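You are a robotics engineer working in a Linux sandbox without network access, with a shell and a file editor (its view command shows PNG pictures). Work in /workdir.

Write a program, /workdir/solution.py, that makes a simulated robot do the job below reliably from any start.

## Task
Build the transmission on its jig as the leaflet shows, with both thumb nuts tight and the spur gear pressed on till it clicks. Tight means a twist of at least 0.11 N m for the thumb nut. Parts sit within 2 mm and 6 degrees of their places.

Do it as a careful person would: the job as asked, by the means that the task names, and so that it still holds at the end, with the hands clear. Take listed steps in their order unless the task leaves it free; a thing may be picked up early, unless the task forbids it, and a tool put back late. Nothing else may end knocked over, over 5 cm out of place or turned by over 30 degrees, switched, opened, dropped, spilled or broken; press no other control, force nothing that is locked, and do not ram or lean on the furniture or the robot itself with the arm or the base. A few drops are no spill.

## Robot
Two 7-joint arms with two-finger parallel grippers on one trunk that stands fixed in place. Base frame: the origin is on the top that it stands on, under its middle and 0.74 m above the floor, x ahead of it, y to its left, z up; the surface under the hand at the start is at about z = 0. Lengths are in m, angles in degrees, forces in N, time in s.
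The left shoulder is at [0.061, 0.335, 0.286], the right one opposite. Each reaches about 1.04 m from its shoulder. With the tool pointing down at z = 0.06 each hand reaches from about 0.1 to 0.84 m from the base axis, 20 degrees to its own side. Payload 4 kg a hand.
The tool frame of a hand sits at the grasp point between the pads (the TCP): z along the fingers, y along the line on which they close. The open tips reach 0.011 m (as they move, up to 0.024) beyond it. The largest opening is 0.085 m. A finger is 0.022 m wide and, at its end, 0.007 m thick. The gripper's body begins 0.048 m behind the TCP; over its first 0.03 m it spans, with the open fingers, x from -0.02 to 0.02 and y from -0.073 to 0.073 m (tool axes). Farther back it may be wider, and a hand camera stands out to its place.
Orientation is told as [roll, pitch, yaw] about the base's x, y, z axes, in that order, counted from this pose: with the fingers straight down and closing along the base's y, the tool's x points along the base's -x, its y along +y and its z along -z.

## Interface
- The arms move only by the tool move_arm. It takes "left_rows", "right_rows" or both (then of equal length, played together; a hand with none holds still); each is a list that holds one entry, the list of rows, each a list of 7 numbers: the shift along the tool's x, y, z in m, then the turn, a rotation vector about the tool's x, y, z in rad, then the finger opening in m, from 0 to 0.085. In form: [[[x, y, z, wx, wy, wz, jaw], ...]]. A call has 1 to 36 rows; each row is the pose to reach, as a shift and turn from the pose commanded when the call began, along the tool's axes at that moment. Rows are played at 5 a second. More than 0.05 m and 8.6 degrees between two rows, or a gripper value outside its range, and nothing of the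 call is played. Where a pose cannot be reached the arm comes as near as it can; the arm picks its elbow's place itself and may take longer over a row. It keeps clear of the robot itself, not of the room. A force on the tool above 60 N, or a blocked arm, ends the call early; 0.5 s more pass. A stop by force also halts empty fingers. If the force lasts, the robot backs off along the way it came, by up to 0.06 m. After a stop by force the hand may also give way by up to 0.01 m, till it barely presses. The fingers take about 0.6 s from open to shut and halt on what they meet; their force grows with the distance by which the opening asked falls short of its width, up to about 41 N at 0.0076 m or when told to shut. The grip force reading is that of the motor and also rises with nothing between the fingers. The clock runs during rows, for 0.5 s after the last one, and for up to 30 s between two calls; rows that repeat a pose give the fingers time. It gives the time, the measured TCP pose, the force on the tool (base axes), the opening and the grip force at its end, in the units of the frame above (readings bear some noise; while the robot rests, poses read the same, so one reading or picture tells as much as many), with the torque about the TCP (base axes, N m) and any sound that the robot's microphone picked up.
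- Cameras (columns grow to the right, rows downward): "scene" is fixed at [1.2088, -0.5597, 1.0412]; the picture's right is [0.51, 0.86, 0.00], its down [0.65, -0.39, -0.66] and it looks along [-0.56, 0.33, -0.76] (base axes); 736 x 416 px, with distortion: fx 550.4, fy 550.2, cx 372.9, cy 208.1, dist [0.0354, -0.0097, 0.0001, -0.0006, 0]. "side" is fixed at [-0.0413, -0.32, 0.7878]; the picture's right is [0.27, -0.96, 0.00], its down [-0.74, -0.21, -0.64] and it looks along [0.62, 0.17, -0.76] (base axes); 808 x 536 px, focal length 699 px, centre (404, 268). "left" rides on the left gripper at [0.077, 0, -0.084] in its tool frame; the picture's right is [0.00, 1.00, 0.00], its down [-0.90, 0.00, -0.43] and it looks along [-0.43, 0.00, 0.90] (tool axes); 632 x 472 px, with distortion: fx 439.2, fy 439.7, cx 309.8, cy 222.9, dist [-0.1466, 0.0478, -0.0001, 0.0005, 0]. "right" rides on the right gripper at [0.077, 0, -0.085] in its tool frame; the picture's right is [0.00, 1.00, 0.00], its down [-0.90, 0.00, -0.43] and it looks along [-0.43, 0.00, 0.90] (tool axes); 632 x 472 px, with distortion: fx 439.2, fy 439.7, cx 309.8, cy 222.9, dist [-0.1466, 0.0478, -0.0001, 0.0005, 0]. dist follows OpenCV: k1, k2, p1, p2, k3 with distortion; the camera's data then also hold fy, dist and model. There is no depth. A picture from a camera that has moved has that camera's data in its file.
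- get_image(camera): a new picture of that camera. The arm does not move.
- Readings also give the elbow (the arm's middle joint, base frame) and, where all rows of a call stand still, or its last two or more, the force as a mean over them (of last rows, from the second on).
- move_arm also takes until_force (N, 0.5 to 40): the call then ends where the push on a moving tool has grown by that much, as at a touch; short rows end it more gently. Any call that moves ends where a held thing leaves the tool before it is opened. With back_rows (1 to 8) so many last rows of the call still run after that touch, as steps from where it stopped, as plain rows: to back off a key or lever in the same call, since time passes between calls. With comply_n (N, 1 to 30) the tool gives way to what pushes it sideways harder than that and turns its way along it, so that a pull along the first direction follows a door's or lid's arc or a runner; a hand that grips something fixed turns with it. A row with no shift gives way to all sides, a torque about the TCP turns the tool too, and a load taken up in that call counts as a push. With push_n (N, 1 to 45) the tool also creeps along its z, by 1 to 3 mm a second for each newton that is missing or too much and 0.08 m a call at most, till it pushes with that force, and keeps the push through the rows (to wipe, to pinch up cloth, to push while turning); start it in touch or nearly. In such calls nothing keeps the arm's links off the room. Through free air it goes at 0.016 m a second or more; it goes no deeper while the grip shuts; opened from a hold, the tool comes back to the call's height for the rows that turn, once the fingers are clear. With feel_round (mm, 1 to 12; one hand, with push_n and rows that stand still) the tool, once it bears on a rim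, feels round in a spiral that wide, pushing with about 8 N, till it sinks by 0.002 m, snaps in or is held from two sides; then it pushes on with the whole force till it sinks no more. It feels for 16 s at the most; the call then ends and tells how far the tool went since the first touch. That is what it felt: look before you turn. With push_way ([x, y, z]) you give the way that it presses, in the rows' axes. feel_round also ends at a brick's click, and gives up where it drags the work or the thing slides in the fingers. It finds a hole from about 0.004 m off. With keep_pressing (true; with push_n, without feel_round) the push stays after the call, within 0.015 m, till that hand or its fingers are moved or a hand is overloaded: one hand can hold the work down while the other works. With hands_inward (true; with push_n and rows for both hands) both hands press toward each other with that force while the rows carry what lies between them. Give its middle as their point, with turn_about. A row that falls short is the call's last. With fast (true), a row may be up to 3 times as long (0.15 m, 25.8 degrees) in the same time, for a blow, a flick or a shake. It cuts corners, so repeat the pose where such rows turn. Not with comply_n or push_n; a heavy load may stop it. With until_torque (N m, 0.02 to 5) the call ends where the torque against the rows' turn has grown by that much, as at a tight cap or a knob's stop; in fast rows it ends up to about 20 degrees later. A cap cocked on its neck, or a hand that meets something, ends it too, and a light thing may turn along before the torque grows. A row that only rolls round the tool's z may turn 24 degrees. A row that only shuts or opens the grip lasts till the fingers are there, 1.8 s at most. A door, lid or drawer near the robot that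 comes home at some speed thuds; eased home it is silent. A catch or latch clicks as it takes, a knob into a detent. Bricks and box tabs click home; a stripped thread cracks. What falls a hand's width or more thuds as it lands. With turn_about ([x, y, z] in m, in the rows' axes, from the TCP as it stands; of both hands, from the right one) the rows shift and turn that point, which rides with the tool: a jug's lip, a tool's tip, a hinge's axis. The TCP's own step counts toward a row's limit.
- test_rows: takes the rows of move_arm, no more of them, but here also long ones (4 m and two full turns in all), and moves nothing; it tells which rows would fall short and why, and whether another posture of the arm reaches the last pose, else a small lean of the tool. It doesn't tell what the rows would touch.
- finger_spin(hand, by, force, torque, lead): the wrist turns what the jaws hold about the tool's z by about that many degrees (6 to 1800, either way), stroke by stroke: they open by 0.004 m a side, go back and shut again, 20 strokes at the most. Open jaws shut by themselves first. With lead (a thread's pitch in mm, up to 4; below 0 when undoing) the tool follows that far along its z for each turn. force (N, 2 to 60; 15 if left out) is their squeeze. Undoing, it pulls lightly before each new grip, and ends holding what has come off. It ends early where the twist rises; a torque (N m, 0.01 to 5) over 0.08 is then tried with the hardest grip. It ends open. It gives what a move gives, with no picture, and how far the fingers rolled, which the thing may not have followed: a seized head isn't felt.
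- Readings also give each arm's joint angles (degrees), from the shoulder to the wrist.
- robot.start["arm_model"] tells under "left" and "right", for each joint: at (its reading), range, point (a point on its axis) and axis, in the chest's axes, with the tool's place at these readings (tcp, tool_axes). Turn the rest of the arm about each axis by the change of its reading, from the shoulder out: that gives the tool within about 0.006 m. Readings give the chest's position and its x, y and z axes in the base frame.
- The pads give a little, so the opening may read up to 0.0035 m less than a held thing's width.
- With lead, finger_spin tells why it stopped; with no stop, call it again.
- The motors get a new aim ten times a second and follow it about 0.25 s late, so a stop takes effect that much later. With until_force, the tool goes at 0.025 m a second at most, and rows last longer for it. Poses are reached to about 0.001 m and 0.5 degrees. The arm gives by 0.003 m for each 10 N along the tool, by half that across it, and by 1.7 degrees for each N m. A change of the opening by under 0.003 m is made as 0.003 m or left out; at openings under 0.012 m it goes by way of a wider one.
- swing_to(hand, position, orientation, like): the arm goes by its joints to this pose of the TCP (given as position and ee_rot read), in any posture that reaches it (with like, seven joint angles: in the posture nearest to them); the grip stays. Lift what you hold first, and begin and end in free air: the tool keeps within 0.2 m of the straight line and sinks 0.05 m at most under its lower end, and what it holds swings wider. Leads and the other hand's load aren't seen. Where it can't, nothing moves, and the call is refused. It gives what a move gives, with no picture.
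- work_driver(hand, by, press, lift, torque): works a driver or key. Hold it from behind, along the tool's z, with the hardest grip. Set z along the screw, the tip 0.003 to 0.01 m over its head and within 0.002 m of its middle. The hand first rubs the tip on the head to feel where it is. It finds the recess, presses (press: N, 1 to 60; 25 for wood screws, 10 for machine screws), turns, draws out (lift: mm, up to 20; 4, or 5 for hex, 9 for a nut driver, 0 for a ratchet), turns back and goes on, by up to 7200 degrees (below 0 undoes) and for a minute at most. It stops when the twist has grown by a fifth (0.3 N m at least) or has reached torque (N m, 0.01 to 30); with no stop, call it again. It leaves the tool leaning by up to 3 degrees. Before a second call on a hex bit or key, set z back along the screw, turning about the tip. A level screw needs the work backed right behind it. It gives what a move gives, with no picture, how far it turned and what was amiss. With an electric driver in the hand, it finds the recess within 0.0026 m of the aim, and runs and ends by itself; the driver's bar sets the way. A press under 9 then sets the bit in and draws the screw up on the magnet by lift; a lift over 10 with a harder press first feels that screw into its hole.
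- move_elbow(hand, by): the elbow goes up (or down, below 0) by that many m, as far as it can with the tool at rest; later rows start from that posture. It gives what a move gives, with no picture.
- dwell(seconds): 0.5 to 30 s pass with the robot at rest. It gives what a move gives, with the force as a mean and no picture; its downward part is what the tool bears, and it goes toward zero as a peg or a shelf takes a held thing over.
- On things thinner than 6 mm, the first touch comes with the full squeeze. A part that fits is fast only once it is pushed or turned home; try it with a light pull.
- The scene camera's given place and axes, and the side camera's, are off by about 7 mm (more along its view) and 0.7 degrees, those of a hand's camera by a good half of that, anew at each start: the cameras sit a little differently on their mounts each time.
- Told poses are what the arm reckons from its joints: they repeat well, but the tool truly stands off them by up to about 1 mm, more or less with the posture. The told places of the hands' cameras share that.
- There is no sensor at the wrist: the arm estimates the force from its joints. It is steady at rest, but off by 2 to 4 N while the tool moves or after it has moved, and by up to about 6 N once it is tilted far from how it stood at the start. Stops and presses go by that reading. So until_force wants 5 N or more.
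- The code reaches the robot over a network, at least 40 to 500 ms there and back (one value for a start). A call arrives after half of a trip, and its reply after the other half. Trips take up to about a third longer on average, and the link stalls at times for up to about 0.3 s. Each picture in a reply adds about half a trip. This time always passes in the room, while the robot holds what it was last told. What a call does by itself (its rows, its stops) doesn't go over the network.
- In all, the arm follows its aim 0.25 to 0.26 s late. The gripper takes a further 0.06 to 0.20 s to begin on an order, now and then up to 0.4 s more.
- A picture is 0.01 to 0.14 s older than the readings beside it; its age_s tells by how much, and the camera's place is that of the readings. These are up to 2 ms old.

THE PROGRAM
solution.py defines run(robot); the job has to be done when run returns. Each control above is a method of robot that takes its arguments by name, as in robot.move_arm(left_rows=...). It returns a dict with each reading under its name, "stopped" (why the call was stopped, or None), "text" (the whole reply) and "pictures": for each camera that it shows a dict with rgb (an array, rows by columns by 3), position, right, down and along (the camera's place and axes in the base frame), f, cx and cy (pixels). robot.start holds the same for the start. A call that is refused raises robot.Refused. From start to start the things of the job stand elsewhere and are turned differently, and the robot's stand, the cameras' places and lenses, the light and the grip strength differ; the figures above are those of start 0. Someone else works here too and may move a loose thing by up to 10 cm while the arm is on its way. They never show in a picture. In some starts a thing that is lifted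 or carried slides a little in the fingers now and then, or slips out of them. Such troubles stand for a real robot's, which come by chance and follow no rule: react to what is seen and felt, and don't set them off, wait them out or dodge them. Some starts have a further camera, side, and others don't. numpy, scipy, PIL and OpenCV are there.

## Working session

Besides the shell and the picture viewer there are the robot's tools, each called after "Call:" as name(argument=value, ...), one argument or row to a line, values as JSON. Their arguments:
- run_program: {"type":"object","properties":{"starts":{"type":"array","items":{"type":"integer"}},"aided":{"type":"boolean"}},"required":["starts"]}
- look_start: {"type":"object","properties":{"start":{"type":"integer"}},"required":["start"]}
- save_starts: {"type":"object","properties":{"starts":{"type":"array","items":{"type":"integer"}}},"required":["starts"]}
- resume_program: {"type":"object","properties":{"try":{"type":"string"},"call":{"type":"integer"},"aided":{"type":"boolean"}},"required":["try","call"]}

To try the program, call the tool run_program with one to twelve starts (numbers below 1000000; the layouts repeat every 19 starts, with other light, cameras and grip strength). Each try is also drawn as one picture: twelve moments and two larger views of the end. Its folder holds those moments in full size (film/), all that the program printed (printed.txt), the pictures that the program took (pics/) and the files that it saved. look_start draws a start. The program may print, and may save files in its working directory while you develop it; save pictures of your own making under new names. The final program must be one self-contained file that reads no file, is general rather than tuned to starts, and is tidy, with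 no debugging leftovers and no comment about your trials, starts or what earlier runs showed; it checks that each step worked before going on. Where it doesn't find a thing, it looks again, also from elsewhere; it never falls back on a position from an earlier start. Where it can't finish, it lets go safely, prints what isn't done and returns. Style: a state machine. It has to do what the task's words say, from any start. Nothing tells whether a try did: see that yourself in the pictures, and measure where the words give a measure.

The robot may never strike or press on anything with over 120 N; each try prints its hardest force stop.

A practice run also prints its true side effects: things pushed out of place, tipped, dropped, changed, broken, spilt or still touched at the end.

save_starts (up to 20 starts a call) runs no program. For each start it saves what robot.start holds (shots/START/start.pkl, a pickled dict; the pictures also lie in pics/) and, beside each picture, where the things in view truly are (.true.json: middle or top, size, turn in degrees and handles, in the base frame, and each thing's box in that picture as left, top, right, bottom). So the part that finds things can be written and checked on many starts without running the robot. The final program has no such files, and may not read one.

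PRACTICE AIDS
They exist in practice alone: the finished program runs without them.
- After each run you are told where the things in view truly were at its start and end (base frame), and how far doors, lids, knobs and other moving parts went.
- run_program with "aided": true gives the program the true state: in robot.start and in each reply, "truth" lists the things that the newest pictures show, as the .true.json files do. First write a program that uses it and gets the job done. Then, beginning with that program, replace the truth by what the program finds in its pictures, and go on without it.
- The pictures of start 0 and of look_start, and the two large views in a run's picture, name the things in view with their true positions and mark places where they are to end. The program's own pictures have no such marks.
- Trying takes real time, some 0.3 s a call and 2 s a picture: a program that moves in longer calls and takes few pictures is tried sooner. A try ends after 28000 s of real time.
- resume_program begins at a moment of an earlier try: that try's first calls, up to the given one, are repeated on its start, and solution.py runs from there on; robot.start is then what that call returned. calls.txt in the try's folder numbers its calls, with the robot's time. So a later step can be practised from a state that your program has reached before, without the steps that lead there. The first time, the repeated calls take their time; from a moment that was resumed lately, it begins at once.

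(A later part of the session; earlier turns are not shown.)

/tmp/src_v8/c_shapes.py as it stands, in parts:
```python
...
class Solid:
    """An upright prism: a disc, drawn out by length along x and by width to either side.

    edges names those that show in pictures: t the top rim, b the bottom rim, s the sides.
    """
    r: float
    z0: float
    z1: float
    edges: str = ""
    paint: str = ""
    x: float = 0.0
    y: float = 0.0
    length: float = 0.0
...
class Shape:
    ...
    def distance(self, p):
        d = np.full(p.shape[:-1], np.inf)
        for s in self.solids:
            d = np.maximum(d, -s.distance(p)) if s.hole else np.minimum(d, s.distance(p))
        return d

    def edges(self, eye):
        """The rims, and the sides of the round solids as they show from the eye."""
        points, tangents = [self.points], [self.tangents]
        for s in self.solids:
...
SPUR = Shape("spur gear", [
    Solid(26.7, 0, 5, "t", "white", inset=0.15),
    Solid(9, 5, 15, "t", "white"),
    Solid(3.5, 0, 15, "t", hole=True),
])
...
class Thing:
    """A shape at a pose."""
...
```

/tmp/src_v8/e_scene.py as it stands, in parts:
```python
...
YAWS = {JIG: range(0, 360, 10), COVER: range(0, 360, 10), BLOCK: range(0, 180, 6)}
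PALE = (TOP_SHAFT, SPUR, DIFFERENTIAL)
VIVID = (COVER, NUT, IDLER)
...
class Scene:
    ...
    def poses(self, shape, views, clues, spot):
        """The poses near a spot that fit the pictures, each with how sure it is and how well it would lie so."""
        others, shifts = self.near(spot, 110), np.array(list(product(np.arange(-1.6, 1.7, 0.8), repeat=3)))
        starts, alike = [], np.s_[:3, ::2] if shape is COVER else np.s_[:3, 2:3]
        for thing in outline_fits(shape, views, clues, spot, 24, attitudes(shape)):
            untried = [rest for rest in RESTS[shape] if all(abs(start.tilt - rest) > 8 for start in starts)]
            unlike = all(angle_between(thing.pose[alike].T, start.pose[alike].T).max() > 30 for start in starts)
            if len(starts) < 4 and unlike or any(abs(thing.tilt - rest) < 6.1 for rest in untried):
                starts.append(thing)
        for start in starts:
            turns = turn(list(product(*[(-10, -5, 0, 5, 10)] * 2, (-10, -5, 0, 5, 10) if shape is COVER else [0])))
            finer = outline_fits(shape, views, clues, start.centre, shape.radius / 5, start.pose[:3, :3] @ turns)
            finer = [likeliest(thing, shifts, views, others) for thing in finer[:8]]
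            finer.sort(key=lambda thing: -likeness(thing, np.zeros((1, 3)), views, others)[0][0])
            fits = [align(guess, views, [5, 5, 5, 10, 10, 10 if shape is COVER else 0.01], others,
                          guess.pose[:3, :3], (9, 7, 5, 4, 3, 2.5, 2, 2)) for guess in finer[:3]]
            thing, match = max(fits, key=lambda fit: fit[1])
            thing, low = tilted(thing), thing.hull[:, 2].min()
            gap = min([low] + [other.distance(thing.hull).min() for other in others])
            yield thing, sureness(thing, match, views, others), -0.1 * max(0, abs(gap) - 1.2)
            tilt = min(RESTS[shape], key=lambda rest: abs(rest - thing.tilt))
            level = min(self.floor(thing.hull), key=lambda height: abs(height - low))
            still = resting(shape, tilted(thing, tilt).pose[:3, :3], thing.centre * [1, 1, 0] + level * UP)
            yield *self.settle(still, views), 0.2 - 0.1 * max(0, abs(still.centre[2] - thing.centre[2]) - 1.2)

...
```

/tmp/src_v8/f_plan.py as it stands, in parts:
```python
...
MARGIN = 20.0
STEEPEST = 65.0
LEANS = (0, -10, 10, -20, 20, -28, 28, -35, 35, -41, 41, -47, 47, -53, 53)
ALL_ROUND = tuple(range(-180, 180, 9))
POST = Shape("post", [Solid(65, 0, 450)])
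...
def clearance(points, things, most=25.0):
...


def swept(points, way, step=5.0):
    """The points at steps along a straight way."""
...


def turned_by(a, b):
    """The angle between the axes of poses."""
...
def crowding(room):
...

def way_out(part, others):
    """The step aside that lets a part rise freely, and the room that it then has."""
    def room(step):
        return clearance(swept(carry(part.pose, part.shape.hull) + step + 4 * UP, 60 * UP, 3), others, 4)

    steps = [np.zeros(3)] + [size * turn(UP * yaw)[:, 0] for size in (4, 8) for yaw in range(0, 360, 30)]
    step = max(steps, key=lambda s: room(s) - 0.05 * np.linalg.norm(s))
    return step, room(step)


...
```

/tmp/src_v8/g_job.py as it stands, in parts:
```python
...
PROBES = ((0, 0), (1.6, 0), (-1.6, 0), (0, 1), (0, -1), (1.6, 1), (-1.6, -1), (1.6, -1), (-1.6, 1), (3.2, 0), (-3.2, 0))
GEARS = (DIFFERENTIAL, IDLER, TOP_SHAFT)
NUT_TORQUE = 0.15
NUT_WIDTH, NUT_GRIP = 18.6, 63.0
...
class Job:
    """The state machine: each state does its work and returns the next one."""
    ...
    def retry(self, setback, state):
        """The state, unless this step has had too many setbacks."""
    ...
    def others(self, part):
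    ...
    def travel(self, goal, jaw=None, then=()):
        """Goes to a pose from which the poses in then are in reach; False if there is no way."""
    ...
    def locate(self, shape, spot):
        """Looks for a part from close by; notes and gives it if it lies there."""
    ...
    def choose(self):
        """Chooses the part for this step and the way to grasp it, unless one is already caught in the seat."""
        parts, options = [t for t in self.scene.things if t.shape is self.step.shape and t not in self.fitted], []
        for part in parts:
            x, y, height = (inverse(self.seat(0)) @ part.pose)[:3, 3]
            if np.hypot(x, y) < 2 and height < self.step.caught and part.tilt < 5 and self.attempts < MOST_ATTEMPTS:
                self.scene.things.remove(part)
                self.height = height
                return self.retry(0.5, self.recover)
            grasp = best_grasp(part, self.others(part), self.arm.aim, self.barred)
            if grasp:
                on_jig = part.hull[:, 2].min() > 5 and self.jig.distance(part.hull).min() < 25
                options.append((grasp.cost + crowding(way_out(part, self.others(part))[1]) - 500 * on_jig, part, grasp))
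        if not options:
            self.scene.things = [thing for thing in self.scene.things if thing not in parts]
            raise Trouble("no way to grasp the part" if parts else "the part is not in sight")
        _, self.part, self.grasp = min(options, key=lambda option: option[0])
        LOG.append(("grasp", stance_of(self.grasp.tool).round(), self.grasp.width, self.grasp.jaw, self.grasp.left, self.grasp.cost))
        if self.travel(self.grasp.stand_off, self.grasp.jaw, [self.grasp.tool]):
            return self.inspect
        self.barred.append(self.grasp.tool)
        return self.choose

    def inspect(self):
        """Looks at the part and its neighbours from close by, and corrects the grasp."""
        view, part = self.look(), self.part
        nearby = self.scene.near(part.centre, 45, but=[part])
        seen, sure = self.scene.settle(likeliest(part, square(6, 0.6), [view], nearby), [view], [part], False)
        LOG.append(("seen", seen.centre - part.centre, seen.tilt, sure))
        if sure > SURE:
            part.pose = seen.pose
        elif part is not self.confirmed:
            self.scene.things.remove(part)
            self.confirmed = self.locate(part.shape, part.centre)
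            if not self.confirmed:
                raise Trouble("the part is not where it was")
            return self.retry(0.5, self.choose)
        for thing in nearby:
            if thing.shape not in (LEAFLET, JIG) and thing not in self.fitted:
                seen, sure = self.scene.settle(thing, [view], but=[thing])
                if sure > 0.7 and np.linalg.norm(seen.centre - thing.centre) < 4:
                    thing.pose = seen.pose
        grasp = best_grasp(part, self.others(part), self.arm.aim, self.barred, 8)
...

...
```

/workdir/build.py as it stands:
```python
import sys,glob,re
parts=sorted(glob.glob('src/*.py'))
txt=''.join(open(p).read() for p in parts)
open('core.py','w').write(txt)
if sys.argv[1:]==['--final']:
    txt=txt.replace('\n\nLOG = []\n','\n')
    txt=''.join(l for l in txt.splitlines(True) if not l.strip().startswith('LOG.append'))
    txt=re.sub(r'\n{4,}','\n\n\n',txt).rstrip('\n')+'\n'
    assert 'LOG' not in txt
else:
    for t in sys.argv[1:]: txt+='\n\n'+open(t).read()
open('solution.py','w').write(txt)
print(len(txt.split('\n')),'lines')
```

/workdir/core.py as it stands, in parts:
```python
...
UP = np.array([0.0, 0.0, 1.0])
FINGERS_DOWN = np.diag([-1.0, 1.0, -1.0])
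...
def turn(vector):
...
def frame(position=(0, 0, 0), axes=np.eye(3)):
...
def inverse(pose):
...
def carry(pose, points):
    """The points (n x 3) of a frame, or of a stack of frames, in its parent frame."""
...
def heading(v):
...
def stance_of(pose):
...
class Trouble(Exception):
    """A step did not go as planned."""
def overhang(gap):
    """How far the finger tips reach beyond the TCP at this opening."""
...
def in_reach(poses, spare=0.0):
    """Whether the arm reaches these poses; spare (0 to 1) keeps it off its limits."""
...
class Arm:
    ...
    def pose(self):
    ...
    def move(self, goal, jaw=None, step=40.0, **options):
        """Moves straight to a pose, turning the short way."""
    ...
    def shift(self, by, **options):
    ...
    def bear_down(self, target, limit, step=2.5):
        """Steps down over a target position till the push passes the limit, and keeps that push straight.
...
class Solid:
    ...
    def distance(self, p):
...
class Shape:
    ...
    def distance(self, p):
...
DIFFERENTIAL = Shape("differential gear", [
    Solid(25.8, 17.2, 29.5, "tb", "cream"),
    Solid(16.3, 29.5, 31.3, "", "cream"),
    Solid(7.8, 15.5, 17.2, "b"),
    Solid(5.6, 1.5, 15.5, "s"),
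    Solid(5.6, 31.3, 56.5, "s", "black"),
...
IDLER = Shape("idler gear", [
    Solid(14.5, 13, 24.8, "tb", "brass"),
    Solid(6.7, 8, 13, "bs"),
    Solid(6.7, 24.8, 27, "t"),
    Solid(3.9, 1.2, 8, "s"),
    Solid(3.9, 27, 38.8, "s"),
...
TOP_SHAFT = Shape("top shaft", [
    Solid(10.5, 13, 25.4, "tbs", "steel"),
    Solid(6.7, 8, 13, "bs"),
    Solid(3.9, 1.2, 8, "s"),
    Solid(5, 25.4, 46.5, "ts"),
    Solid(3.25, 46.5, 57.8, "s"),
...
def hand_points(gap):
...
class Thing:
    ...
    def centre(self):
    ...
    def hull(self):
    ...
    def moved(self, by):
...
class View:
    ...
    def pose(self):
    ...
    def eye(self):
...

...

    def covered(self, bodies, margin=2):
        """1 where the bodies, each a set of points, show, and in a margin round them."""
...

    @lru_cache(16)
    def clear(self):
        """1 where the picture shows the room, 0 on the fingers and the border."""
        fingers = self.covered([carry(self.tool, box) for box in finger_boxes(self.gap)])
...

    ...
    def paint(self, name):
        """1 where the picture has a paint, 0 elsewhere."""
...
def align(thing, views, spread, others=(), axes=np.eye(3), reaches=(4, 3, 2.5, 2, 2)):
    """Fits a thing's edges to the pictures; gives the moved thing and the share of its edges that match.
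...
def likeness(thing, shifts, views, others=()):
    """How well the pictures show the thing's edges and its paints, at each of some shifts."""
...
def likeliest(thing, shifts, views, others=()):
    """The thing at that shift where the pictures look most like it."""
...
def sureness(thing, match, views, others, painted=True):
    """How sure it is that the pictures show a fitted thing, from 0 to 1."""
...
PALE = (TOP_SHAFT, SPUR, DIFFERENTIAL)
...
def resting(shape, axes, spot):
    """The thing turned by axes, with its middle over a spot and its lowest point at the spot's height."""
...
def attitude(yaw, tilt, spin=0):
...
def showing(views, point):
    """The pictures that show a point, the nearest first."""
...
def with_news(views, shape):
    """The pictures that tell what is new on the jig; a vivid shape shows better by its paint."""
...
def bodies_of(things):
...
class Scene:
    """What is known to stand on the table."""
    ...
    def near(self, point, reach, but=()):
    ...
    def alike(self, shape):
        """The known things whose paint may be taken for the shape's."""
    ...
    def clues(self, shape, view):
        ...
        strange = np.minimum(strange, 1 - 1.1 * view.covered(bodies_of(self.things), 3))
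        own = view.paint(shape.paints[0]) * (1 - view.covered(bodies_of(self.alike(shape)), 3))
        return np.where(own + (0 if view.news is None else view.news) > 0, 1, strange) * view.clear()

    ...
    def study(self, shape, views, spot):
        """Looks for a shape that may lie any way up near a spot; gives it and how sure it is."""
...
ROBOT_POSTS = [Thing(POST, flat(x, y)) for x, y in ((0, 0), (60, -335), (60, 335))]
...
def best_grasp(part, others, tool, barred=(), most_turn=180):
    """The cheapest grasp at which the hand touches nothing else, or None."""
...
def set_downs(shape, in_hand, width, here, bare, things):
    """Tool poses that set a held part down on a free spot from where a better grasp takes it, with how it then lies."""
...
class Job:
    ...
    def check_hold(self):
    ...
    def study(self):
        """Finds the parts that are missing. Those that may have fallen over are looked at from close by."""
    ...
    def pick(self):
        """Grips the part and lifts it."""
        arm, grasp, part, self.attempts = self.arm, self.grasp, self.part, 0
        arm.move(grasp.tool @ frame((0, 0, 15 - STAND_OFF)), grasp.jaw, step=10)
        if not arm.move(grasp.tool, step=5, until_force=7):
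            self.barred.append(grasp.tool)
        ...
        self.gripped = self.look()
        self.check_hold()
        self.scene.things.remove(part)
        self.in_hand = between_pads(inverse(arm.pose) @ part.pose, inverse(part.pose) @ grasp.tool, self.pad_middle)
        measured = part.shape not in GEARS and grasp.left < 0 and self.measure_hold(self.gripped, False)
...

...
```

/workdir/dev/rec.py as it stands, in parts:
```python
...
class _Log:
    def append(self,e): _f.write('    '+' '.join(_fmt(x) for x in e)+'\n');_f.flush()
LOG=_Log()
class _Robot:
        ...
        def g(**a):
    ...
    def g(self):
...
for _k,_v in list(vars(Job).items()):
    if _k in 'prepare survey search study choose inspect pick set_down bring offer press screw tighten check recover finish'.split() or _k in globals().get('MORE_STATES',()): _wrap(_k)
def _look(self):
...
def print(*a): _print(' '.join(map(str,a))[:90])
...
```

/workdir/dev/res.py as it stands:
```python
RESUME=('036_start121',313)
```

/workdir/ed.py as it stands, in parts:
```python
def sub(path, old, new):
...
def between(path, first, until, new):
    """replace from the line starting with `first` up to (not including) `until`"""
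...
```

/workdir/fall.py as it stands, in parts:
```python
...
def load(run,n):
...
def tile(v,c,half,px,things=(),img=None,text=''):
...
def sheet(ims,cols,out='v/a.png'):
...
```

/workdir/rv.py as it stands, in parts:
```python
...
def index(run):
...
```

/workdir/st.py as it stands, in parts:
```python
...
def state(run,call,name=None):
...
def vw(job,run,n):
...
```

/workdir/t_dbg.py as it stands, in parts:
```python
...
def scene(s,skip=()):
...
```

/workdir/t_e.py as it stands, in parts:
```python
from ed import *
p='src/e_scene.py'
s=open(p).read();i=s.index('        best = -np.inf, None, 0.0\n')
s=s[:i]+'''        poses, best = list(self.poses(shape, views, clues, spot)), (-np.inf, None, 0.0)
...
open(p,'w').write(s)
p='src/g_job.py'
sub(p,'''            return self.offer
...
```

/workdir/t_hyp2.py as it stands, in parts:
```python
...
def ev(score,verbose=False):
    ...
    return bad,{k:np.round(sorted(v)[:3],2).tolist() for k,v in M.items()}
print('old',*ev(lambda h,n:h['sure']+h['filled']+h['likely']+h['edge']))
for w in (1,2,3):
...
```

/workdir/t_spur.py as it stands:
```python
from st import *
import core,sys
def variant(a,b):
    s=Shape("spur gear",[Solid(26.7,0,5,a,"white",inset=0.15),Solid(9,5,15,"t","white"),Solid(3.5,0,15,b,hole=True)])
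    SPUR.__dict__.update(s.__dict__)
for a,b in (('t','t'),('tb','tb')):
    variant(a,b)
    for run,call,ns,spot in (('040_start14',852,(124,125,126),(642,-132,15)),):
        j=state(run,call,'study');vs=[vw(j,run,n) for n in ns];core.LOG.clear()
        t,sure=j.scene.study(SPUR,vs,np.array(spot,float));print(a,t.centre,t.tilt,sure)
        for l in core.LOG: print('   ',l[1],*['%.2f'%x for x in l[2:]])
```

```bash
cd /workdir && export OMP_NUM_THREADS=1; python3 - <<'E'
from ed import sub
sub('src/c_shapes.py','''    edges names those that show in pictures: t the top rim, b the bottom rim, s the sides.
''','''    edges names those that show in pictures: t the top rim, b the bottom rim, u the bottom rim
    from underneath only, s the sides.
''')
sub('src/c_shapes.py','''        for s in self.solids:
            if "s" in s.edges:
''','''        for s in self.solids:
            if "u" in s.edges and eye[2] < s.z0:
                rim, along = s.rim(s.z0)
                points.append(rim)
                tangents.append(along)
            if "s" in s.edges:
''')
sub('src/c_shapes.py','''    Solid(26.7, 0, 5, "t", "white", inset=0.15),''','''    Solid(26.7, 0, 5, "tu", "white", inset=0.15),''')
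sub('src/c_shapes.py','''    Solid(3.5, 0, 15, "t", hole=True),''','''    Solid(3.5, 0, 15, "tu", hole=True),''')
E
python3 build.py dev/rec.py; sed -i "s/for a,b in (('t','t'),('tb','tb')):/for a,b in (('tu','tu'),):/" t_spur.py; python3 t_spur.py; python3 - <<'E'
from st import *
import time
# can an upside-down spur be turned over by the planner?
j=state('040_start14',865,'choose');j.scene.things=[t for t in j.scene.things if t.shape is not SPUR]
p=resting(SPUR,attitude(0,180),np.array([636,-130,0.]))
tool=j.arm.aim
for k in range(6):
    t0=time.time();g=best_grasp(p,j.scene.things+ROBOT_POSTS,tool)
    if not g: print('no grasp');break
    print('tilt %.0f'%p.tilt,p.centre,'grasp',stance_of(g.tool).round(),g.width,g.left,'%.0f'%g.cost)
    if g.left<0:break
    ih=inverse(g.tool)@p.pose
    o=next(set_downs(SPUR,ih,g.width,g.tool,j.bare,j.scene.things+ROBOT_POSTS),None)
    if not o: print('no set down');break
    tool,p=o;print('   release',stance_of(tool).round(),'held tilt %.0f'%Thing(SPUR,tool@ih).tilt,'%.0fs'%(time.time()-t0))
E
```

```text
1874 lines
tu [ 636.  -129.8    7.4] 179.95179857583815 0.8333333333333334
    [ 636.1 -129.8   17.2] 0.67 0.67 0.91 -0.03 3.29
    [ 635.9 -129.9   16.1] 0.03 0.67 0.90 0.19 3.41
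    [ 636.2 -129.7    7.3] 179.23 0.85 0.91 -0.00 4.37
    [ 636.  -129.8    7.4] 179.95 0.83 0.91 0.20 4.56
    [ 636.1 -129.8    7.4] 179.19 0.84 0.91 -0.00 4.37
    [ 636.  -129.8    7.4] 179.95 0.83 0.91 0.20 4.56
    [ 639.3 -130.    17.6] 11.12 0.41 0.87 -0.39 2.22
    [ 638.1 -130.4   15.9] 0.03 0.37 0.87 0.15 2.42
tilt 180 [ 636.  -130.     7.5] grasp [ 640. -145.   20.   61.   16.  -75.] 53.4 68 130
   release [ 621. -214.   37.  -17.  -46.  -20.] held tilt 68 0s
tilt 0 [ 638.  -220.     7.5] grasp [ 638. -220.   31.    0.   -0.  -20.] 17.7 -1 2
```

```bash
cd /workdir && export OMP_NUM_THREADS=1; cat > t_top.py <<'E'
from st import *
import core,time
run='040_start8';j=state(run,383,'study');vs=[vw(j,run,n) for n in (67,68,69)]
spot=np.array([586,-68,49.]);more=with_news(showing(j.views,spot),TOP_SHAFT);views=vs+more
print(len(more));others=j.scene.near(spot,110)
best=None
for yaw in (170,190,210):
  for tilt in (25,35,45):
   for dz in (0,4):
    ax=attitude(yaw,tilt);t=Thing(TOP_SHAFT,frame(np.array([575,-69,55.+dz])-ax@TOP_SHAFT.centre,ax))
    t=likeliest(t,np.array(list(product(np.arange(-4,4.1,1),repeat=3))),views,others)
    t,m=align(t,views,[5,5,5,10,10,.01],others,t.pose[:3,:3],(9,7,5,4,3,2.5,2,2))
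    if not best or m>best[0]: best=m,t
m,t=best;print(m,t.centre,t.tilt,heading(t.pose[:3,2]),sureness(t,m,views,others),likeness(t,np.zeros((1,3)),views,others),min(o.distance(t.hull).min() for o in others))
clues=[j.scene.clues(TOP_SHAFT,v) for v in views]
inside=np.concatenate([im[v.covered(t.bodies,0)>0] for v,im in zip(views,clues)]);print(inside.mean())
ims=[tile(v,t.centre,45,180,[t]) for v in views]+[tile(v,t.centre,45,180,img=((c+1)*127).astype(np.uint8)) for v,c in zip(views,clues)]+[tile(v,t.centre,45,180,img=(v.paint('steel')*255).astype(np.uint8)) for v in views]
sheet(ims,len(views));pickle.dump(t.pose,open('/tmp/top_true.pkl','wb'))
E
python3 t_top.py
```

```text
4
0.7698744769874477 [574.1 -68.8  59.9] 37.83149385490323 171.29225088363472 0.7698744769874477 (array([0.5]), array([0.8], dtype=float32)) -0.4252787566791838
0.18148905
```

View /workdir/v/a.png

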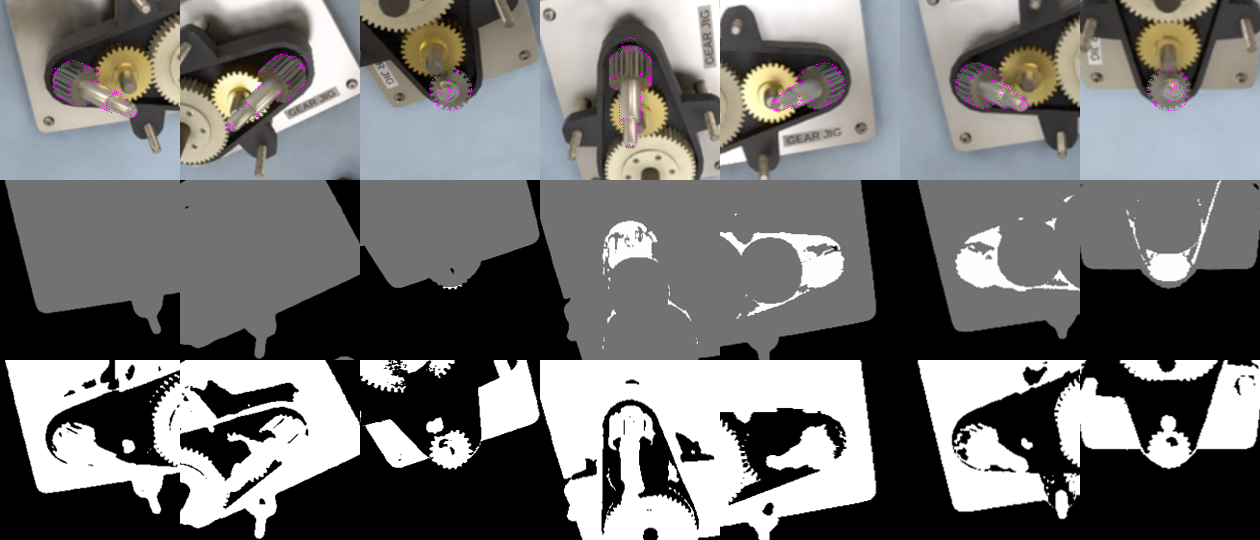

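```bash
cd /workdir && export OMP_NUM_THREADS=1; python3 - <<'E'
from ed import sub
sub('src/d_vision.py','''    @lru_cache(16)
    def clear(self):
''','''    def backdrop(self, things):
        """1 where the topmost solid of the things is dark or vivid, so that a pale part would stand out."""
        mask = np.zeros(self.rgb.shape[:2], np.float32)
        layers = [pair for t in things for pair in zip(t.bodies, (s.paint for s in t.shape.solids if not s.hole))]
        for body, paint in sorted(layers, key=lambda layer: layer[0][:, 2].max()):
            mask[self.covered([body], 0) > 0] = paint in ("black", "brass", "red", "blue")
        return cv2.erode(mask, np.ones((5, 5)))

    @lru_cache(16)
    def clear(self):
''')
sub('src/e_scene.py','''        own = view.paint(shape.paints[0]) * (1 - view.covered(bodies_of(self.alike(shape)), 3))
''','''        telling = 1 - view.covered(bodies_of(self.alike(shape)), 3)
        own = view.paint(shape.paints[0]) * (telling + (view.backdrop(self.things) if shape in PALE else 0))
''')
sub('src/g_job.py','''        arm, grasp, part, self.attempts = self.arm, self.grasp, self.part, 0
''','''        arm, grasp, part, self.attempts = self.arm, self.grasp, self.part, 0
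        self.scene.things.remove(part)
''')
sub('src/g_job.py','''        self.check_hold()
        self.scene.things.remove(part)
''','''        self.check_hold()
''')
E
python3 build.py dev/rec.py; cat > t_top2.py <<'E'
from st import *
import core,time,sys
from multiprocessing import Pool
cv2.setNumThreads(1)
def cases2(run,name):
    out=[];ns=[];call=None
    for l in open(f'runs/{run}/trace.txt'):
        if l.startswith('['): ns=[];call=int(l[1:].split()[0]);st=l.split(': ')[1].split()[0]
        if l.startswith('    view'): ns.append(int(l.split()[1]))
        m=re.match(r'    located (.*?) \[(.*?)\]',l)
        if m:
            if m[1]==name and st=='study' and len(ns)==3: out.append((run,call,name,ns,np.array(m[2].split(),float)))
            ns=[]
    return out
def one(c):
    run,call,name,ns,spot=c;shape=SH[name];j=state(run,call,'study');vs=[vw(j,run,n) for n in ns];more=with_news(showing(j.views,spot),shape);t0=time.time()
    txt=f'{run} {call} {spot.round()}'
    for views in (vs,vs+more):
        t,s=j.scene.study(shape,views,spot);txt+=f' | {t.centre.round()} {t.tilt:.0f} {s:.2f}' if t else ' | none'
    return txt+' %.0fs'%(time.time()-t0)
if __name__=='__main__':
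    C=cases2('040_start8','top shaft')[:12]+cases2('024_start1','top shaft')[:4]+cases2('024_start13','top shaft')[:4]+cases2('024_start13','spur gear')[:2]
    for t in Pool(2).imap(one,C): print(t,flush=True)
E
python3 t_top2.py
```

```text
1883 lines
040_start8 383 [586. -68.  49.] | [575. -69.  59.] 38 0.67 | [576. -69.  57.] 40 0.61 22s
040_start8 383 [566. -64.  49.] | [573. -67.  55.] 60 0.53 | [581. -70.  50.] 35 0.57 23s
040_start8 383 [606. -68.  23.] | [579. -69.  55.] 37 0.58 | [587. -71.  44.] 137 0.58 26s
040_start8 462 [586. -68.  49.] | [577. -69.  56.] 37 0.61 | [577. -69.  56.] 37 0.60 23s
040_start8 462 [566. -64.  49.] | [574. -68.  55.] 59 0.54 | [577. -69.  56.] 39 0.59 23s
040_start8 462 [606. -68.  23.] | [578. -69.  55.] 37 0.60 | [578. -64.  44.] 90 0.39 25s
040_start8 462 [524. -72.  44.] | [555. -93.  44.] 90 0.01 | [555. -62.  59.] 12 0.17 23s
040_start8 554 [582. -68.  41.] | [574. -69.  60.] 38 0.79 | [577. -69.  56.] 40 0.58 23s
040_start8 554 [602. -68.  23.] | [578. -80.  41.] 132 0.59 | [587. -71.  44.] 140 0.58 25s
040_start8 554 [582. -88.  23.] | [575. -63.  52.] 60 0.52 | [587. -71.  44.] 137 0.57 26s
040_start8 662 [582. -68.  41.] | [574. -69.  59.] 42 0.66 | [577. -70.  56.] 41 0.57 24s
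040_start8 662 [602. -68.  23.] | [579. -69.  55.] 0 0.49 | [587. -71.  44.] 137 0.55 27s
024_start1 555 [582. -68.  41.] | [575. -58.  52.] 76 0.79 | [575. -58.  52.] 75 0.77 21s
024_start1 638 [582. -68.  41.] | [575. -58.  52.] 78 0.74 | [575. -58.  52.] 76 0.75 22s
024_start1 716 [582. -68.  41.] | [575. -58.  52.] 76 0.82 | [575. -58.  52.] 76 0.77 23s
024_start1 794 [582. -68.  41.] | [575. -58.  52.] 76 0.81 | [575. -58.  52.] 76 0.76 24s
024_start13 610 [454. 256.  15.] | [483. 261.  10.] 90 0.15 | [483. 261.  10.] 90 0.15 8s
024_start13 610 [454. 236.  15.] | [476. 249.  11.] 90 0.07 | [476. 249.  11.] 90 0.07 9s
024_start13 610 [574. -32.  23.] | [574. -60.  45.] 90 0.09 | [569. -33.  33.] 42 0.76 24s
024_start13 708 [ 570. -220.   15.] | [ 569. -219.   30.] 0 0.81 | [ 568. -219.   30.] 0 0.81 10s
024_start13 1197 [ 630. -104.   15.] | [ 615. -102.   16.] 0 0.95 | [ 615. -102.   16.] 0 0.95 17s
```

```bash
cd /workdir && export OMP_NUM_THREADS=1; python3 - <<'E'
from ed import sub
sub('src/e_scene.py','''            finer = [likeliest(thing, shifts, views, others) for thing in finer[:8]]
''','''            axial = np.outer((-6, -3, 0, 3, 6) if shape in GEARS else [0], start.pose[:3, 2])
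            finer = [likeliest(thing, np.concatenate(axial[:, None] + shifts), views, others) for thing in finer[:8]]
''')
sub('src/e_scene.py','''PALE = (''','''GEARS = (DIFFERENTIAL, IDLER, TOP_SHAFT)
PALE = (''')
sub('src/g_job.py','''GEARS = (DIFFERENTIAL, IDLER, TOP_SHAFT)
''','')
E
python3 build.py dev/rec.py; python3 t_top2.py
```

```text
1884 lines
040_start8 383 [586. -68.  49.] | [574. -69.  60.] 38 0.78 | [574. -69.  60.] 39 0.78 22s
040_start8 383 [566. -64.  49.] | [575. -69.  58.] 38 0.70 | [574. -69.  60.] 38 0.77 22s
040_start8 383 [606. -68.  23.] | [574. -69.  60.] 38 0.78 | [587. -71.  44.] 137 0.58 25s
040_start8 462 [586. -68.  49.] | [574. -69.  60.] 38 0.76 | [574. -69.  60.] 38 0.78 22s
040_start8 462 [566. -64.  49.] | [575. -69.  59.] 38 0.69 | [574. -69.  60.] 38 0.78 23s
040_start8 462 [606. -68.  23.] | [574. -69.  60.] 38 0.77 | [588. -64.  39.] 142 0.46 25s
040_start8 462 [524. -72.  44.] | [560. -92.  45.] 90 0.00 | [560. -62.  57.] 110 0.20 22s
040_start8 554 [582. -68.  41.] | [574. -69.  60.] 38 0.79 | [574. -69.  60.] 38 0.78 22s
040_start8 554 [602. -68.  23.] | [578. -80.  41.] 132 0.59 | [587. -71.  44.] 140 0.58 23s
040_start8 554 [582. -88.  23.] | [574. -63.  53.] 53 0.60 | [587. -71.  44.] 136 0.59 23s
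040_start8 662 [582. -68.  41.] | [574. -70.  60.] 38 0.80 | [574. -70.  60.] 38 0.79 22s
040_start8 662 [602. -68.  23.] | [580. -69.  57.] 12 0.55 | [578. -70.  59.] 10 0.52 25s
024_start1 555 [582. -68.  41.] | [575. -58.  52.] 76 0.79 | [575. -58.  52.] 76 0.78 21s
024_start1 638 [582. -68.  41.] | [575. -58.  52.] 77 0.78 | [575. -58.  52.] 76 0.77 22s
024_start1 716 [582. -68.  41.] | [575. -58.  52.] 76 0.82 | [575. -58.  52.] 76 0.78 23s
024_start1 794 [582. -68.  41.] | [575. -58.  52.] 76 0.80 | [575. -58.  52.] 76 0.78 24s
024_start13 610 [454. 256.  15.] | [483. 261.  10.] 90 0.15 | [483. 261.  10.] 90 0.15 8s
024_start13 610 [454. 236.  15.] | [473. 258.  10.] 90 0.07 | [473. 258.  10.] 90 0.07 8s
024_start13 610 [574. -32.  23.] | none | [569. -33.  33.] 42 0.76 22s
024_start13 708 [ 570. -220.   15.] | [ 569. -219.   30.] 0 0.81 | [ 568. -219.   30.] 0 0.81 10s
024_start13 1197 [ 630. -104.   15.] | [ 615. -102.   16.] 0 0.95 | [ 615. -102.   16.] 0 0.95 16s
```

```bash
cd /workdir && export OMP_NUM_THREADS=1; cat > t_hyp3.py <<'E'
from fall import *
src=open('t_hyp2.py').read();exec(src[:src.index("print('old'")])
print(len(R),*ev(lambda h,n:h['sure']+h['filled']+h['likely']+3*h['edge']*h['count']/n,True))
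E
python3 t_hyp3.py | cut -c1-170; cp /tmp/hyp.pkl /tmp/hyp_old.pkl; timeout 560 python3 t_hyp.py && python3 t_hyp3.py | cut -c1-170
```

```text
14 021_start16 thumb nut 160 got 180 [-0.6  8.2 -3.5] sure 0.90 f 0.98 margin 0.53 <<<
15 021_start16 thumb nut 160 got 180 [-0.5  8.4 -3.5] sure 0.92 f 0.98 margin 0.63 <<<
64 024_start1 top shaft 76 got 82 [ 1.   2.  -5.2] sure 0.38 f -0.06 margin 0.46 <<<
72 024_start13 top shaft 42 got 161 [ -1.9 -11.5  -6.6] sure 0.44 f -0.10 margin 9.00 <<<
99 [14, 15, 64, 72] {'beari': [1.18, 1.23, 1.55], 'idler': [0.28, 0.39, 0.41], 'diffe': [0.5, 0.75, 0.75], 'top s': [0.94, 1.16, 1.27], 'cover': [0.92, 0.94, 1.08], 'thum
113
99
14 021_start16 thumb nut 160 got 180 [-0.6  8.2 -3.5] sure 0.90 f 0.98 margin 0.53 <<<
15 021_start16 thumb nut 160 got 180 [-0.5  8.4 -3.5] sure 0.92 f 0.98 margin 0.63 <<<
33 021_start4 top shaft 90 got 90 [ 38.6 -23.7  21.6] sure 0.14 f 0.47 margin 9.00 <<<
99 [14, 15, 33, 72] {'beari': [1.18, 1.23, 1.55], 'idler': [0.28, 0.39, 0.41], 'diffe': [0.54, 0.75, 0.75], 'top s': [1.19, 1.23, 1.5], 'cover': [0.92, 0.94, 1.08], 'thum
```

```bash
cd /workdir && export OMP_NUM_THREADS=1; python3 - <<'E'
from fall import *
R=pickle.load(open('/tmp/hyp.pkl','rb'));O=pickle.load(open('/tmp/hyp_old.pkl','rb'))
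r=R[33];print(r['c'],r['ns'])
for X in (O[33],r):
    print([(h['c'].round().tolist(),round(h['tilt']),round(h['sure'],2),h['free']) for h in X['H']][:8])
views=[load(r['run'],n) for n in r['ns']];sc=Scene();sc.things=views[0].things
print([(t.shape.name,t.centre.round()) for t in sc.near(r['c'],60)])
sheet([tile(v,r['c'],70,250) for v in views]+[tile(v,r['c'],70,250,img=((sc.clues(TOP_SHAFT,v)+1)*127).astype(np.uint8)) for v in views],3)
E
```

```text
[469. -38.  18.] [26, 27, 28]
[([469.0, -38.0, 18.0], 91, np.float64(0.81), True), ([469.0, -38.0, 19.0], 90, np.float64(0.79), True), ([470.0, -42.0, 27.0], 112, np.float64(0.36), True), ([470.0, -42.0, 19.0], 90, np.float64(0.47), True), ([484.0, -40.0, 19.0], 90, np.float64(0.0), True), ([483.0, -40.0, 19.0], 90, np.float64(0.0), True), ([472.0, -39.0, 13.0], 60, np.float64(0.48), True), ([472.0, -38.0, 11.0], 90, np.float64(0.19), True)]
[([505.0, -63.0, 33.0], 112, np.float64(0.23), False), ([505.0, -63.0, 39.0], 90, np.float64(0.07), True), ([508.0, -62.0, 34.0], 105, np.float64(0.23), False), ([508.0, -62.0, 40.0], 90, np.float64(0.14), True), ([501.0, -68.0, 23.0], 76, np.float64(0.0), False), ([502.0, -69.0, 19.0], 90, np.float64(0.0), False), ([500.0, -69.0, 26.0], 67, np.float64(0.31), False), ([500.0, -69.0, 19.0], 90, np.float64(0.0), False)]
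[('jig', array([543., -70.,  34.])), ('leaflet', array([499., 254., 107.]))]
```

View /workdir/v/a.png

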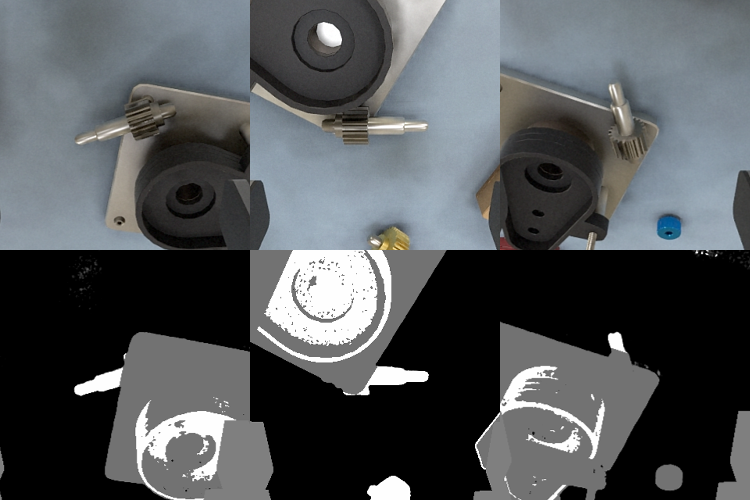

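```bash
cd /workdir && export OMP_NUM_THREADS=1; python3 - <<'E'
from ed import sub,between
between('src/d_vision.py','    def backdrop(self, things):','    @lru_cache(16)\n    def clear','''    def screened(self, things):
        """1 where a dark or vivid solid of the things should show, but does not."""
        mask = np.zeros(self.rgb.shape[:2], np.float32)
        layers = [pair for t in things for pair in zip(t.bodies, (s.paint for s in t.shape.solids if not s.hole))]
        for body, paint in sorted(layers, key=lambda layer: layer[0][:, 2].max()):
            hidden = 1 - self.paint(paint) if paint in ("black", "brass", "red", "blue") else 0
            mask = np.where(self.covered([body], 0) > 0, hidden, mask)
        return cv2.erode(mask, np.ones((3, 3)))

''')
sub('src/e_scene.py','view.backdrop(','view.screened(')
E
python3 build.py dev/rec.py; python3 t_top2.py
```

```text
1885 lines
040_start8 383 [586. -68.  49.] | [574. -69.  60.] 38 0.78 | [574. -69.  60.] 38 0.77 22s
040_start8 383 [566. -64.  49.] | [574. -69.  60.] 39 0.78 | [574. -69.  60.] 39 0.78 23s
040_start8 383 [606. -68.  23.] | [574. -69.  60.] 38 0.78 | [579. -68.  59.] 15 0.50 25s
040_start8 462 [586. -68.  49.] | [574. -69.  60.] 38 0.76 | [574. -69.  60.] 38 0.77 22s
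040_start8 462 [566. -64.  49.] | [574. -68.  61.] 36 0.67 | [574. -69.  60.] 38 0.79 24s
040_start8 462 [606. -68.  23.] | [574. -68.  60.] 41 0.70 | [587. -72.  44.] 136 0.57 26s
040_start8 462 [524. -72.  44.] | [562. -63.  55.] 103 0.40 | [561. -63.  60.] 84 0.28 24s
040_start8 554 [582. -68.  41.] | [574. -69.  60.] 38 0.80 | [574. -69.  60.] 38 0.78 22s
040_start8 554 [602. -68.  23.] | [574. -70.  58.] 12 0.51 | [587. -71.  44.] 137 0.57 28s
040_start8 554 [582. -88.  23.] | [574. -67.  58.] 38 0.70 | [573. -65.  55.] 56 0.55 29s
040_start8 662 [582. -68.  41.] | [574. -70.  60.] 38 0.80 | [574. -70.  60.] 38 0.79 23s
040_start8 662 [602. -68.  23.] | [574. -69.  60.] 38 0.80 | [578. -70.  59.] 10 0.51 27s
024_start1 555 [582. -68.  41.] | [575. -58.  52.] 76 0.79 | [575. -58.  52.] 76 0.78 24s
024_start1 638 [582. -68.  41.] | [575. -58.  52.] 76 0.79 | [575. -58.  52.] 76 0.76 24s
024_start1 716 [582. -68.  41.] | [575. -58.  52.] 76 0.83 | [575. -58.  52.] 76 0.78 24s
024_start1 794 [582. -68.  41.] | [575. -58.  52.] 76 0.80 | [575. -58.  52.] 76 0.77 24s
024_start13 610 [454. 256.  15.] | [483. 261.  10.] 90 0.15 | [483. 261.  10.] 90 0.15 8s
024_start13 610 [454. 236.  15.] | [473. 258.  10.] 90 0.07 | [473. 258.  10.] 90 0.07 8s
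024_start13 610 [574. -32.  23.] | [565. -41.  26.] 168 0.00 | [569. -33.  33.] 42 0.76 21s
024_start13 708 [ 570. -220.   15.] | [ 569. -219.   30.] 0 0.81 | [ 568. -219.   30.] 0 0.81 9s
024_start13 1197 [ 630. -104.   15.] | [ 615. -102.   16.] 0 0.95 | [ 615. -102.   16.] 0 0.95 15s
```

```bash
cd /workdir && export OMP_NUM_THREADS=1; timeout 560 python3 t_hyp.py && python3 t_hyp3.py | cut -c1-170
```

```text
113
99
14 021_start16 thumb nut 160 got 180 [-0.6  8.2 -3.5] sure 0.90 f 0.98 margin 0.53 <<<
15 021_start16 thumb nut 160 got 180 [-0.5  8.4 -3.5] sure 0.92 f 0.98 margin 0.63 <<<
72 024_start13 top shaft 42 got 168 [-4.1 -7.9 -6.1] sure 0.32 f -0.00 margin 9.00 <<<
99 [14, 15, 72] {'beari': [1.18, 1.23, 1.55], 'idler': [0.28, 0.39, 0.41], 'diffe': [0.54, 0.75, 0.75], 'top s': [1.2, 1.23, 1.41], 'cover': [0.92, 0.94, 1.08], 'thumb': 
```

```bash
cd /workdir && export OMP_NUM_THREADS=1; python3 - <<'E'
from ed import sub,between
sub('src/f_plan.py','''def way_out(part, others):
''','''def drags(part, others, here):
    """Tool poses with the finger tips on a part's top, each with a step to where the part can be grasped."""
    top = np.r_[part.centre[:2], part.hull[:, 2].max() + overhang(DRAG_JAW)]
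    tools = frame(top, turn(np.outer(range(0, 360, 30), UP)) @ FINGERS_DOWN)
    steps = [size * turn(UP * yaw)[:, 0] for size in (10, 20) for yaw in range(0, 360, 45)]
    ends = [(best_grasp(part.moved(step), others, here), step) for step in steps
            if clearance(swept(part.hull + 2 * UP, step, 2), others) > -0.5]
    for _, step in sorted([end for end in ends if end[0]], key=lambda end: end[0].cost):
        for tool in tools[np.argsort(turned_by(tools, here))]:
            hand = np.concatenate(swept(carry(tool, hand_points(DRAG_JAW)), step))
            if in_reach(tool) and clearance(swept(hand, 30 * UP, 10), others) > 1:
                yield tool, step


def way_out(part, others):
''')
sub('src/f_plan.py','''STEEPEST = 65.0
''','''STEEPEST = 65.0
DRAG_JAW = 4.0
''')
between('src/g_job.py','''            grasp = best_grasp(part, self.others(part), self.arm.aim, self.barred)
''','''        LOG.append(("grasp"''','''            grasp = best_grasp(part, self.others(part), self.arm.aim, self.barred)
            cost = grasp.cost + crowding(way_out(part, self.others(part))[1]) if grasp else 400
            on_jig = part.hull[:, 2].min() > 5 and self.jig.distance(part.hull).min() < 25
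            options.append((cost - 500 * on_jig, part, grasp))
        if not options:
            raise Trouble("the part is not in sight")
        _, self.part, self.grasp = min(options, key=lambda option: option[0])
        if not self.grasp:
            return self.drag
''')
sub('src/g_job.py','''    def inspect(self):
''','''    def drag(self):
        """Drags a part that cannot be grasped where it lies, with the finger tips on its top."""
        arm, part = self.arm, self.part
        options = islice(drags(part, self.others(part), arm.aim), 8)
        tool, step = next((o for o in options if self.travel(frame(30 * UP) @ o[0], DRAG_JAW, o[:1])), (None, None))
        self.scene.things.remove(part)
        if tool is None:
            raise Trouble("no way to grasp the part")
        LOG.append(("drag", stance_of(tool).round(), step))
        arm.move(frame(3 * UP) @ tool, step=5, until_force=7)
        list(arm.bear_down(tool[:3, 3] - 3 * UP, 4, 1.5))
        arm.shift(step, step=2)
        arm.shift(35 * UP, step=12)
        if not self.locate(part.shape, part.centre + step):
            raise Trouble("the part is not where it was dragged to")
        return self.retry(1, self.choose)

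    def inspect(self):
''')
sub('dev/rec.py','choose inspect pick','choose drag inspect pick')
E
sed -n '/def choose/,/def drag/p' src/g_job.py; echo "RESUME=('040_start16',103)" > dev/res.py; cat > dev/stop.py <<'E'
_chk=Job.check
def _c(self):
    n=_chk(self)
    return self.finish if len(self.todo)<=LEFT else n
Job.check=_c
LEFT=8
E
python3 build.py dev/rec.py dev/res.py dev/stop.py
```

```text
    def choose(self):
        """Chooses the part for this step and the way to grasp it, unless one is already caught in the seat."""
        parts, options = [t for t in self.scene.things if t.shape is self.step.shape and t not in self.fitted], []
        for part in parts:
            x, y, height = (inverse(self.seat(0)) @ part.pose)[:3, 3]
            if np.hypot(x, y) < 2 and height < self.step.caught and part.tilt < 5 and self.attempts < MOST_ATTEMPTS:
                self.scene.things.remove(part)
                self.height = height
                return self.retry(0.5, self.recover)
            grasp = best_grasp(part, self.others(part), self.arm.aim, self.barred)
            cost = grasp.cost + crowding(way_out(part, self.others(part))[1]) if grasp else 400
            on_jig = part.hull[:, 2].min() > 5 and self.jig.distance(part.hull).min() < 25
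            options.append((cost - 500 * on_jig, part, grasp))
        if not options:
            raise Trouble("the part is not in sight")
        _, self.part, self.grasp = min(options, key=lambda option: option[0])
        if not self.grasp:
            return self.drag
        LOG.append(("grasp", stance_of(self.grasp.tool).round(), self.grasp.width, self.grasp.jaw, self.grasp.left, self.grasp.cost))
        if self.travel(self.grasp.stand_off, self.grasp.jaw, [self.grasp.tool]):
            return self.inspect
        self.barred.append(self.grasp.tool)
        return self.choose

    def drag(self):
1929 lines
```

Call:
resume_program(
  try="040_start16",
  call=103,
  aided=false,
)

```text
start 16: the program ran to its end; ended at 201 s after 48 calls; force stops 0; side effects: none; picture: runs/041_start16/film.png
truly, at the start (base frame, m): differential gear middle [0.409, -0.2, 0.029], turned 177.0 degrees; idler gear middle [0.281, -0.089, 0.02], turned 154.0 degrees; top shaft middle [0.545, -0.186, 0.03], turned 126.0 degrees; large ball bearing middle [0.508, 0.047, 0.004], turned 44.0 degrees; large ball bearing middle [0.412, -0.099, 0.004], turned -154.0 degrees; gear cover middle [0.719, -0.094, 0.01], turned -15.0 degrees; thumb nut middle [0.433, 0.052, 0.007], turned 2.0 degrees; thumb nut middle [0.56, 0.049, 0.007], turned -20.0 degrees; spur gear middle [0.906, -0.03, 0.008], turned -155.0 degrees; leaflet middle [0.565, 0.203, 0.133], turned 4.0 degrees; gear block middle [0.35, -0.025, 0.011], turned 0.0 degrees
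truly, at the end (base frame, m): differential gear middle [0.409, -0.2, 0.029], turned 177.0 degrees; idler gear middle [0.281, -0.089, 0.02], turned 154.0 degrees; top shaft middle [0.545, -0.186, 0.03], turned 126.0 degrees; large ball bearing middle [0.508, 0.047, 0.004], turned 44.0 degrees; large ball bearing middle [0.514, -0.07, 0.033], turned 122.0 degrees; gear cover middle [0.719, -0.094, 0.01], turned -15.0 degrees; thumb nut middle [0.433, 0.052, 0.007], turned 2.0 degrees; thumb nut middle [0.56, 0.049, 0.007], turned -20.0 degrees; spur gear middle [0.906, -0.03, 0.008], turned -155.0 degrees; gear block middle [0.35, -0.025, 0.011], turned 0.0 degrees; leaflet middle [0.565, 0.203, 0.133], turned 4.0 degrees
Not done: differential gear, idler gear, top shaft, cover, first thumb nut, second thumb n
```

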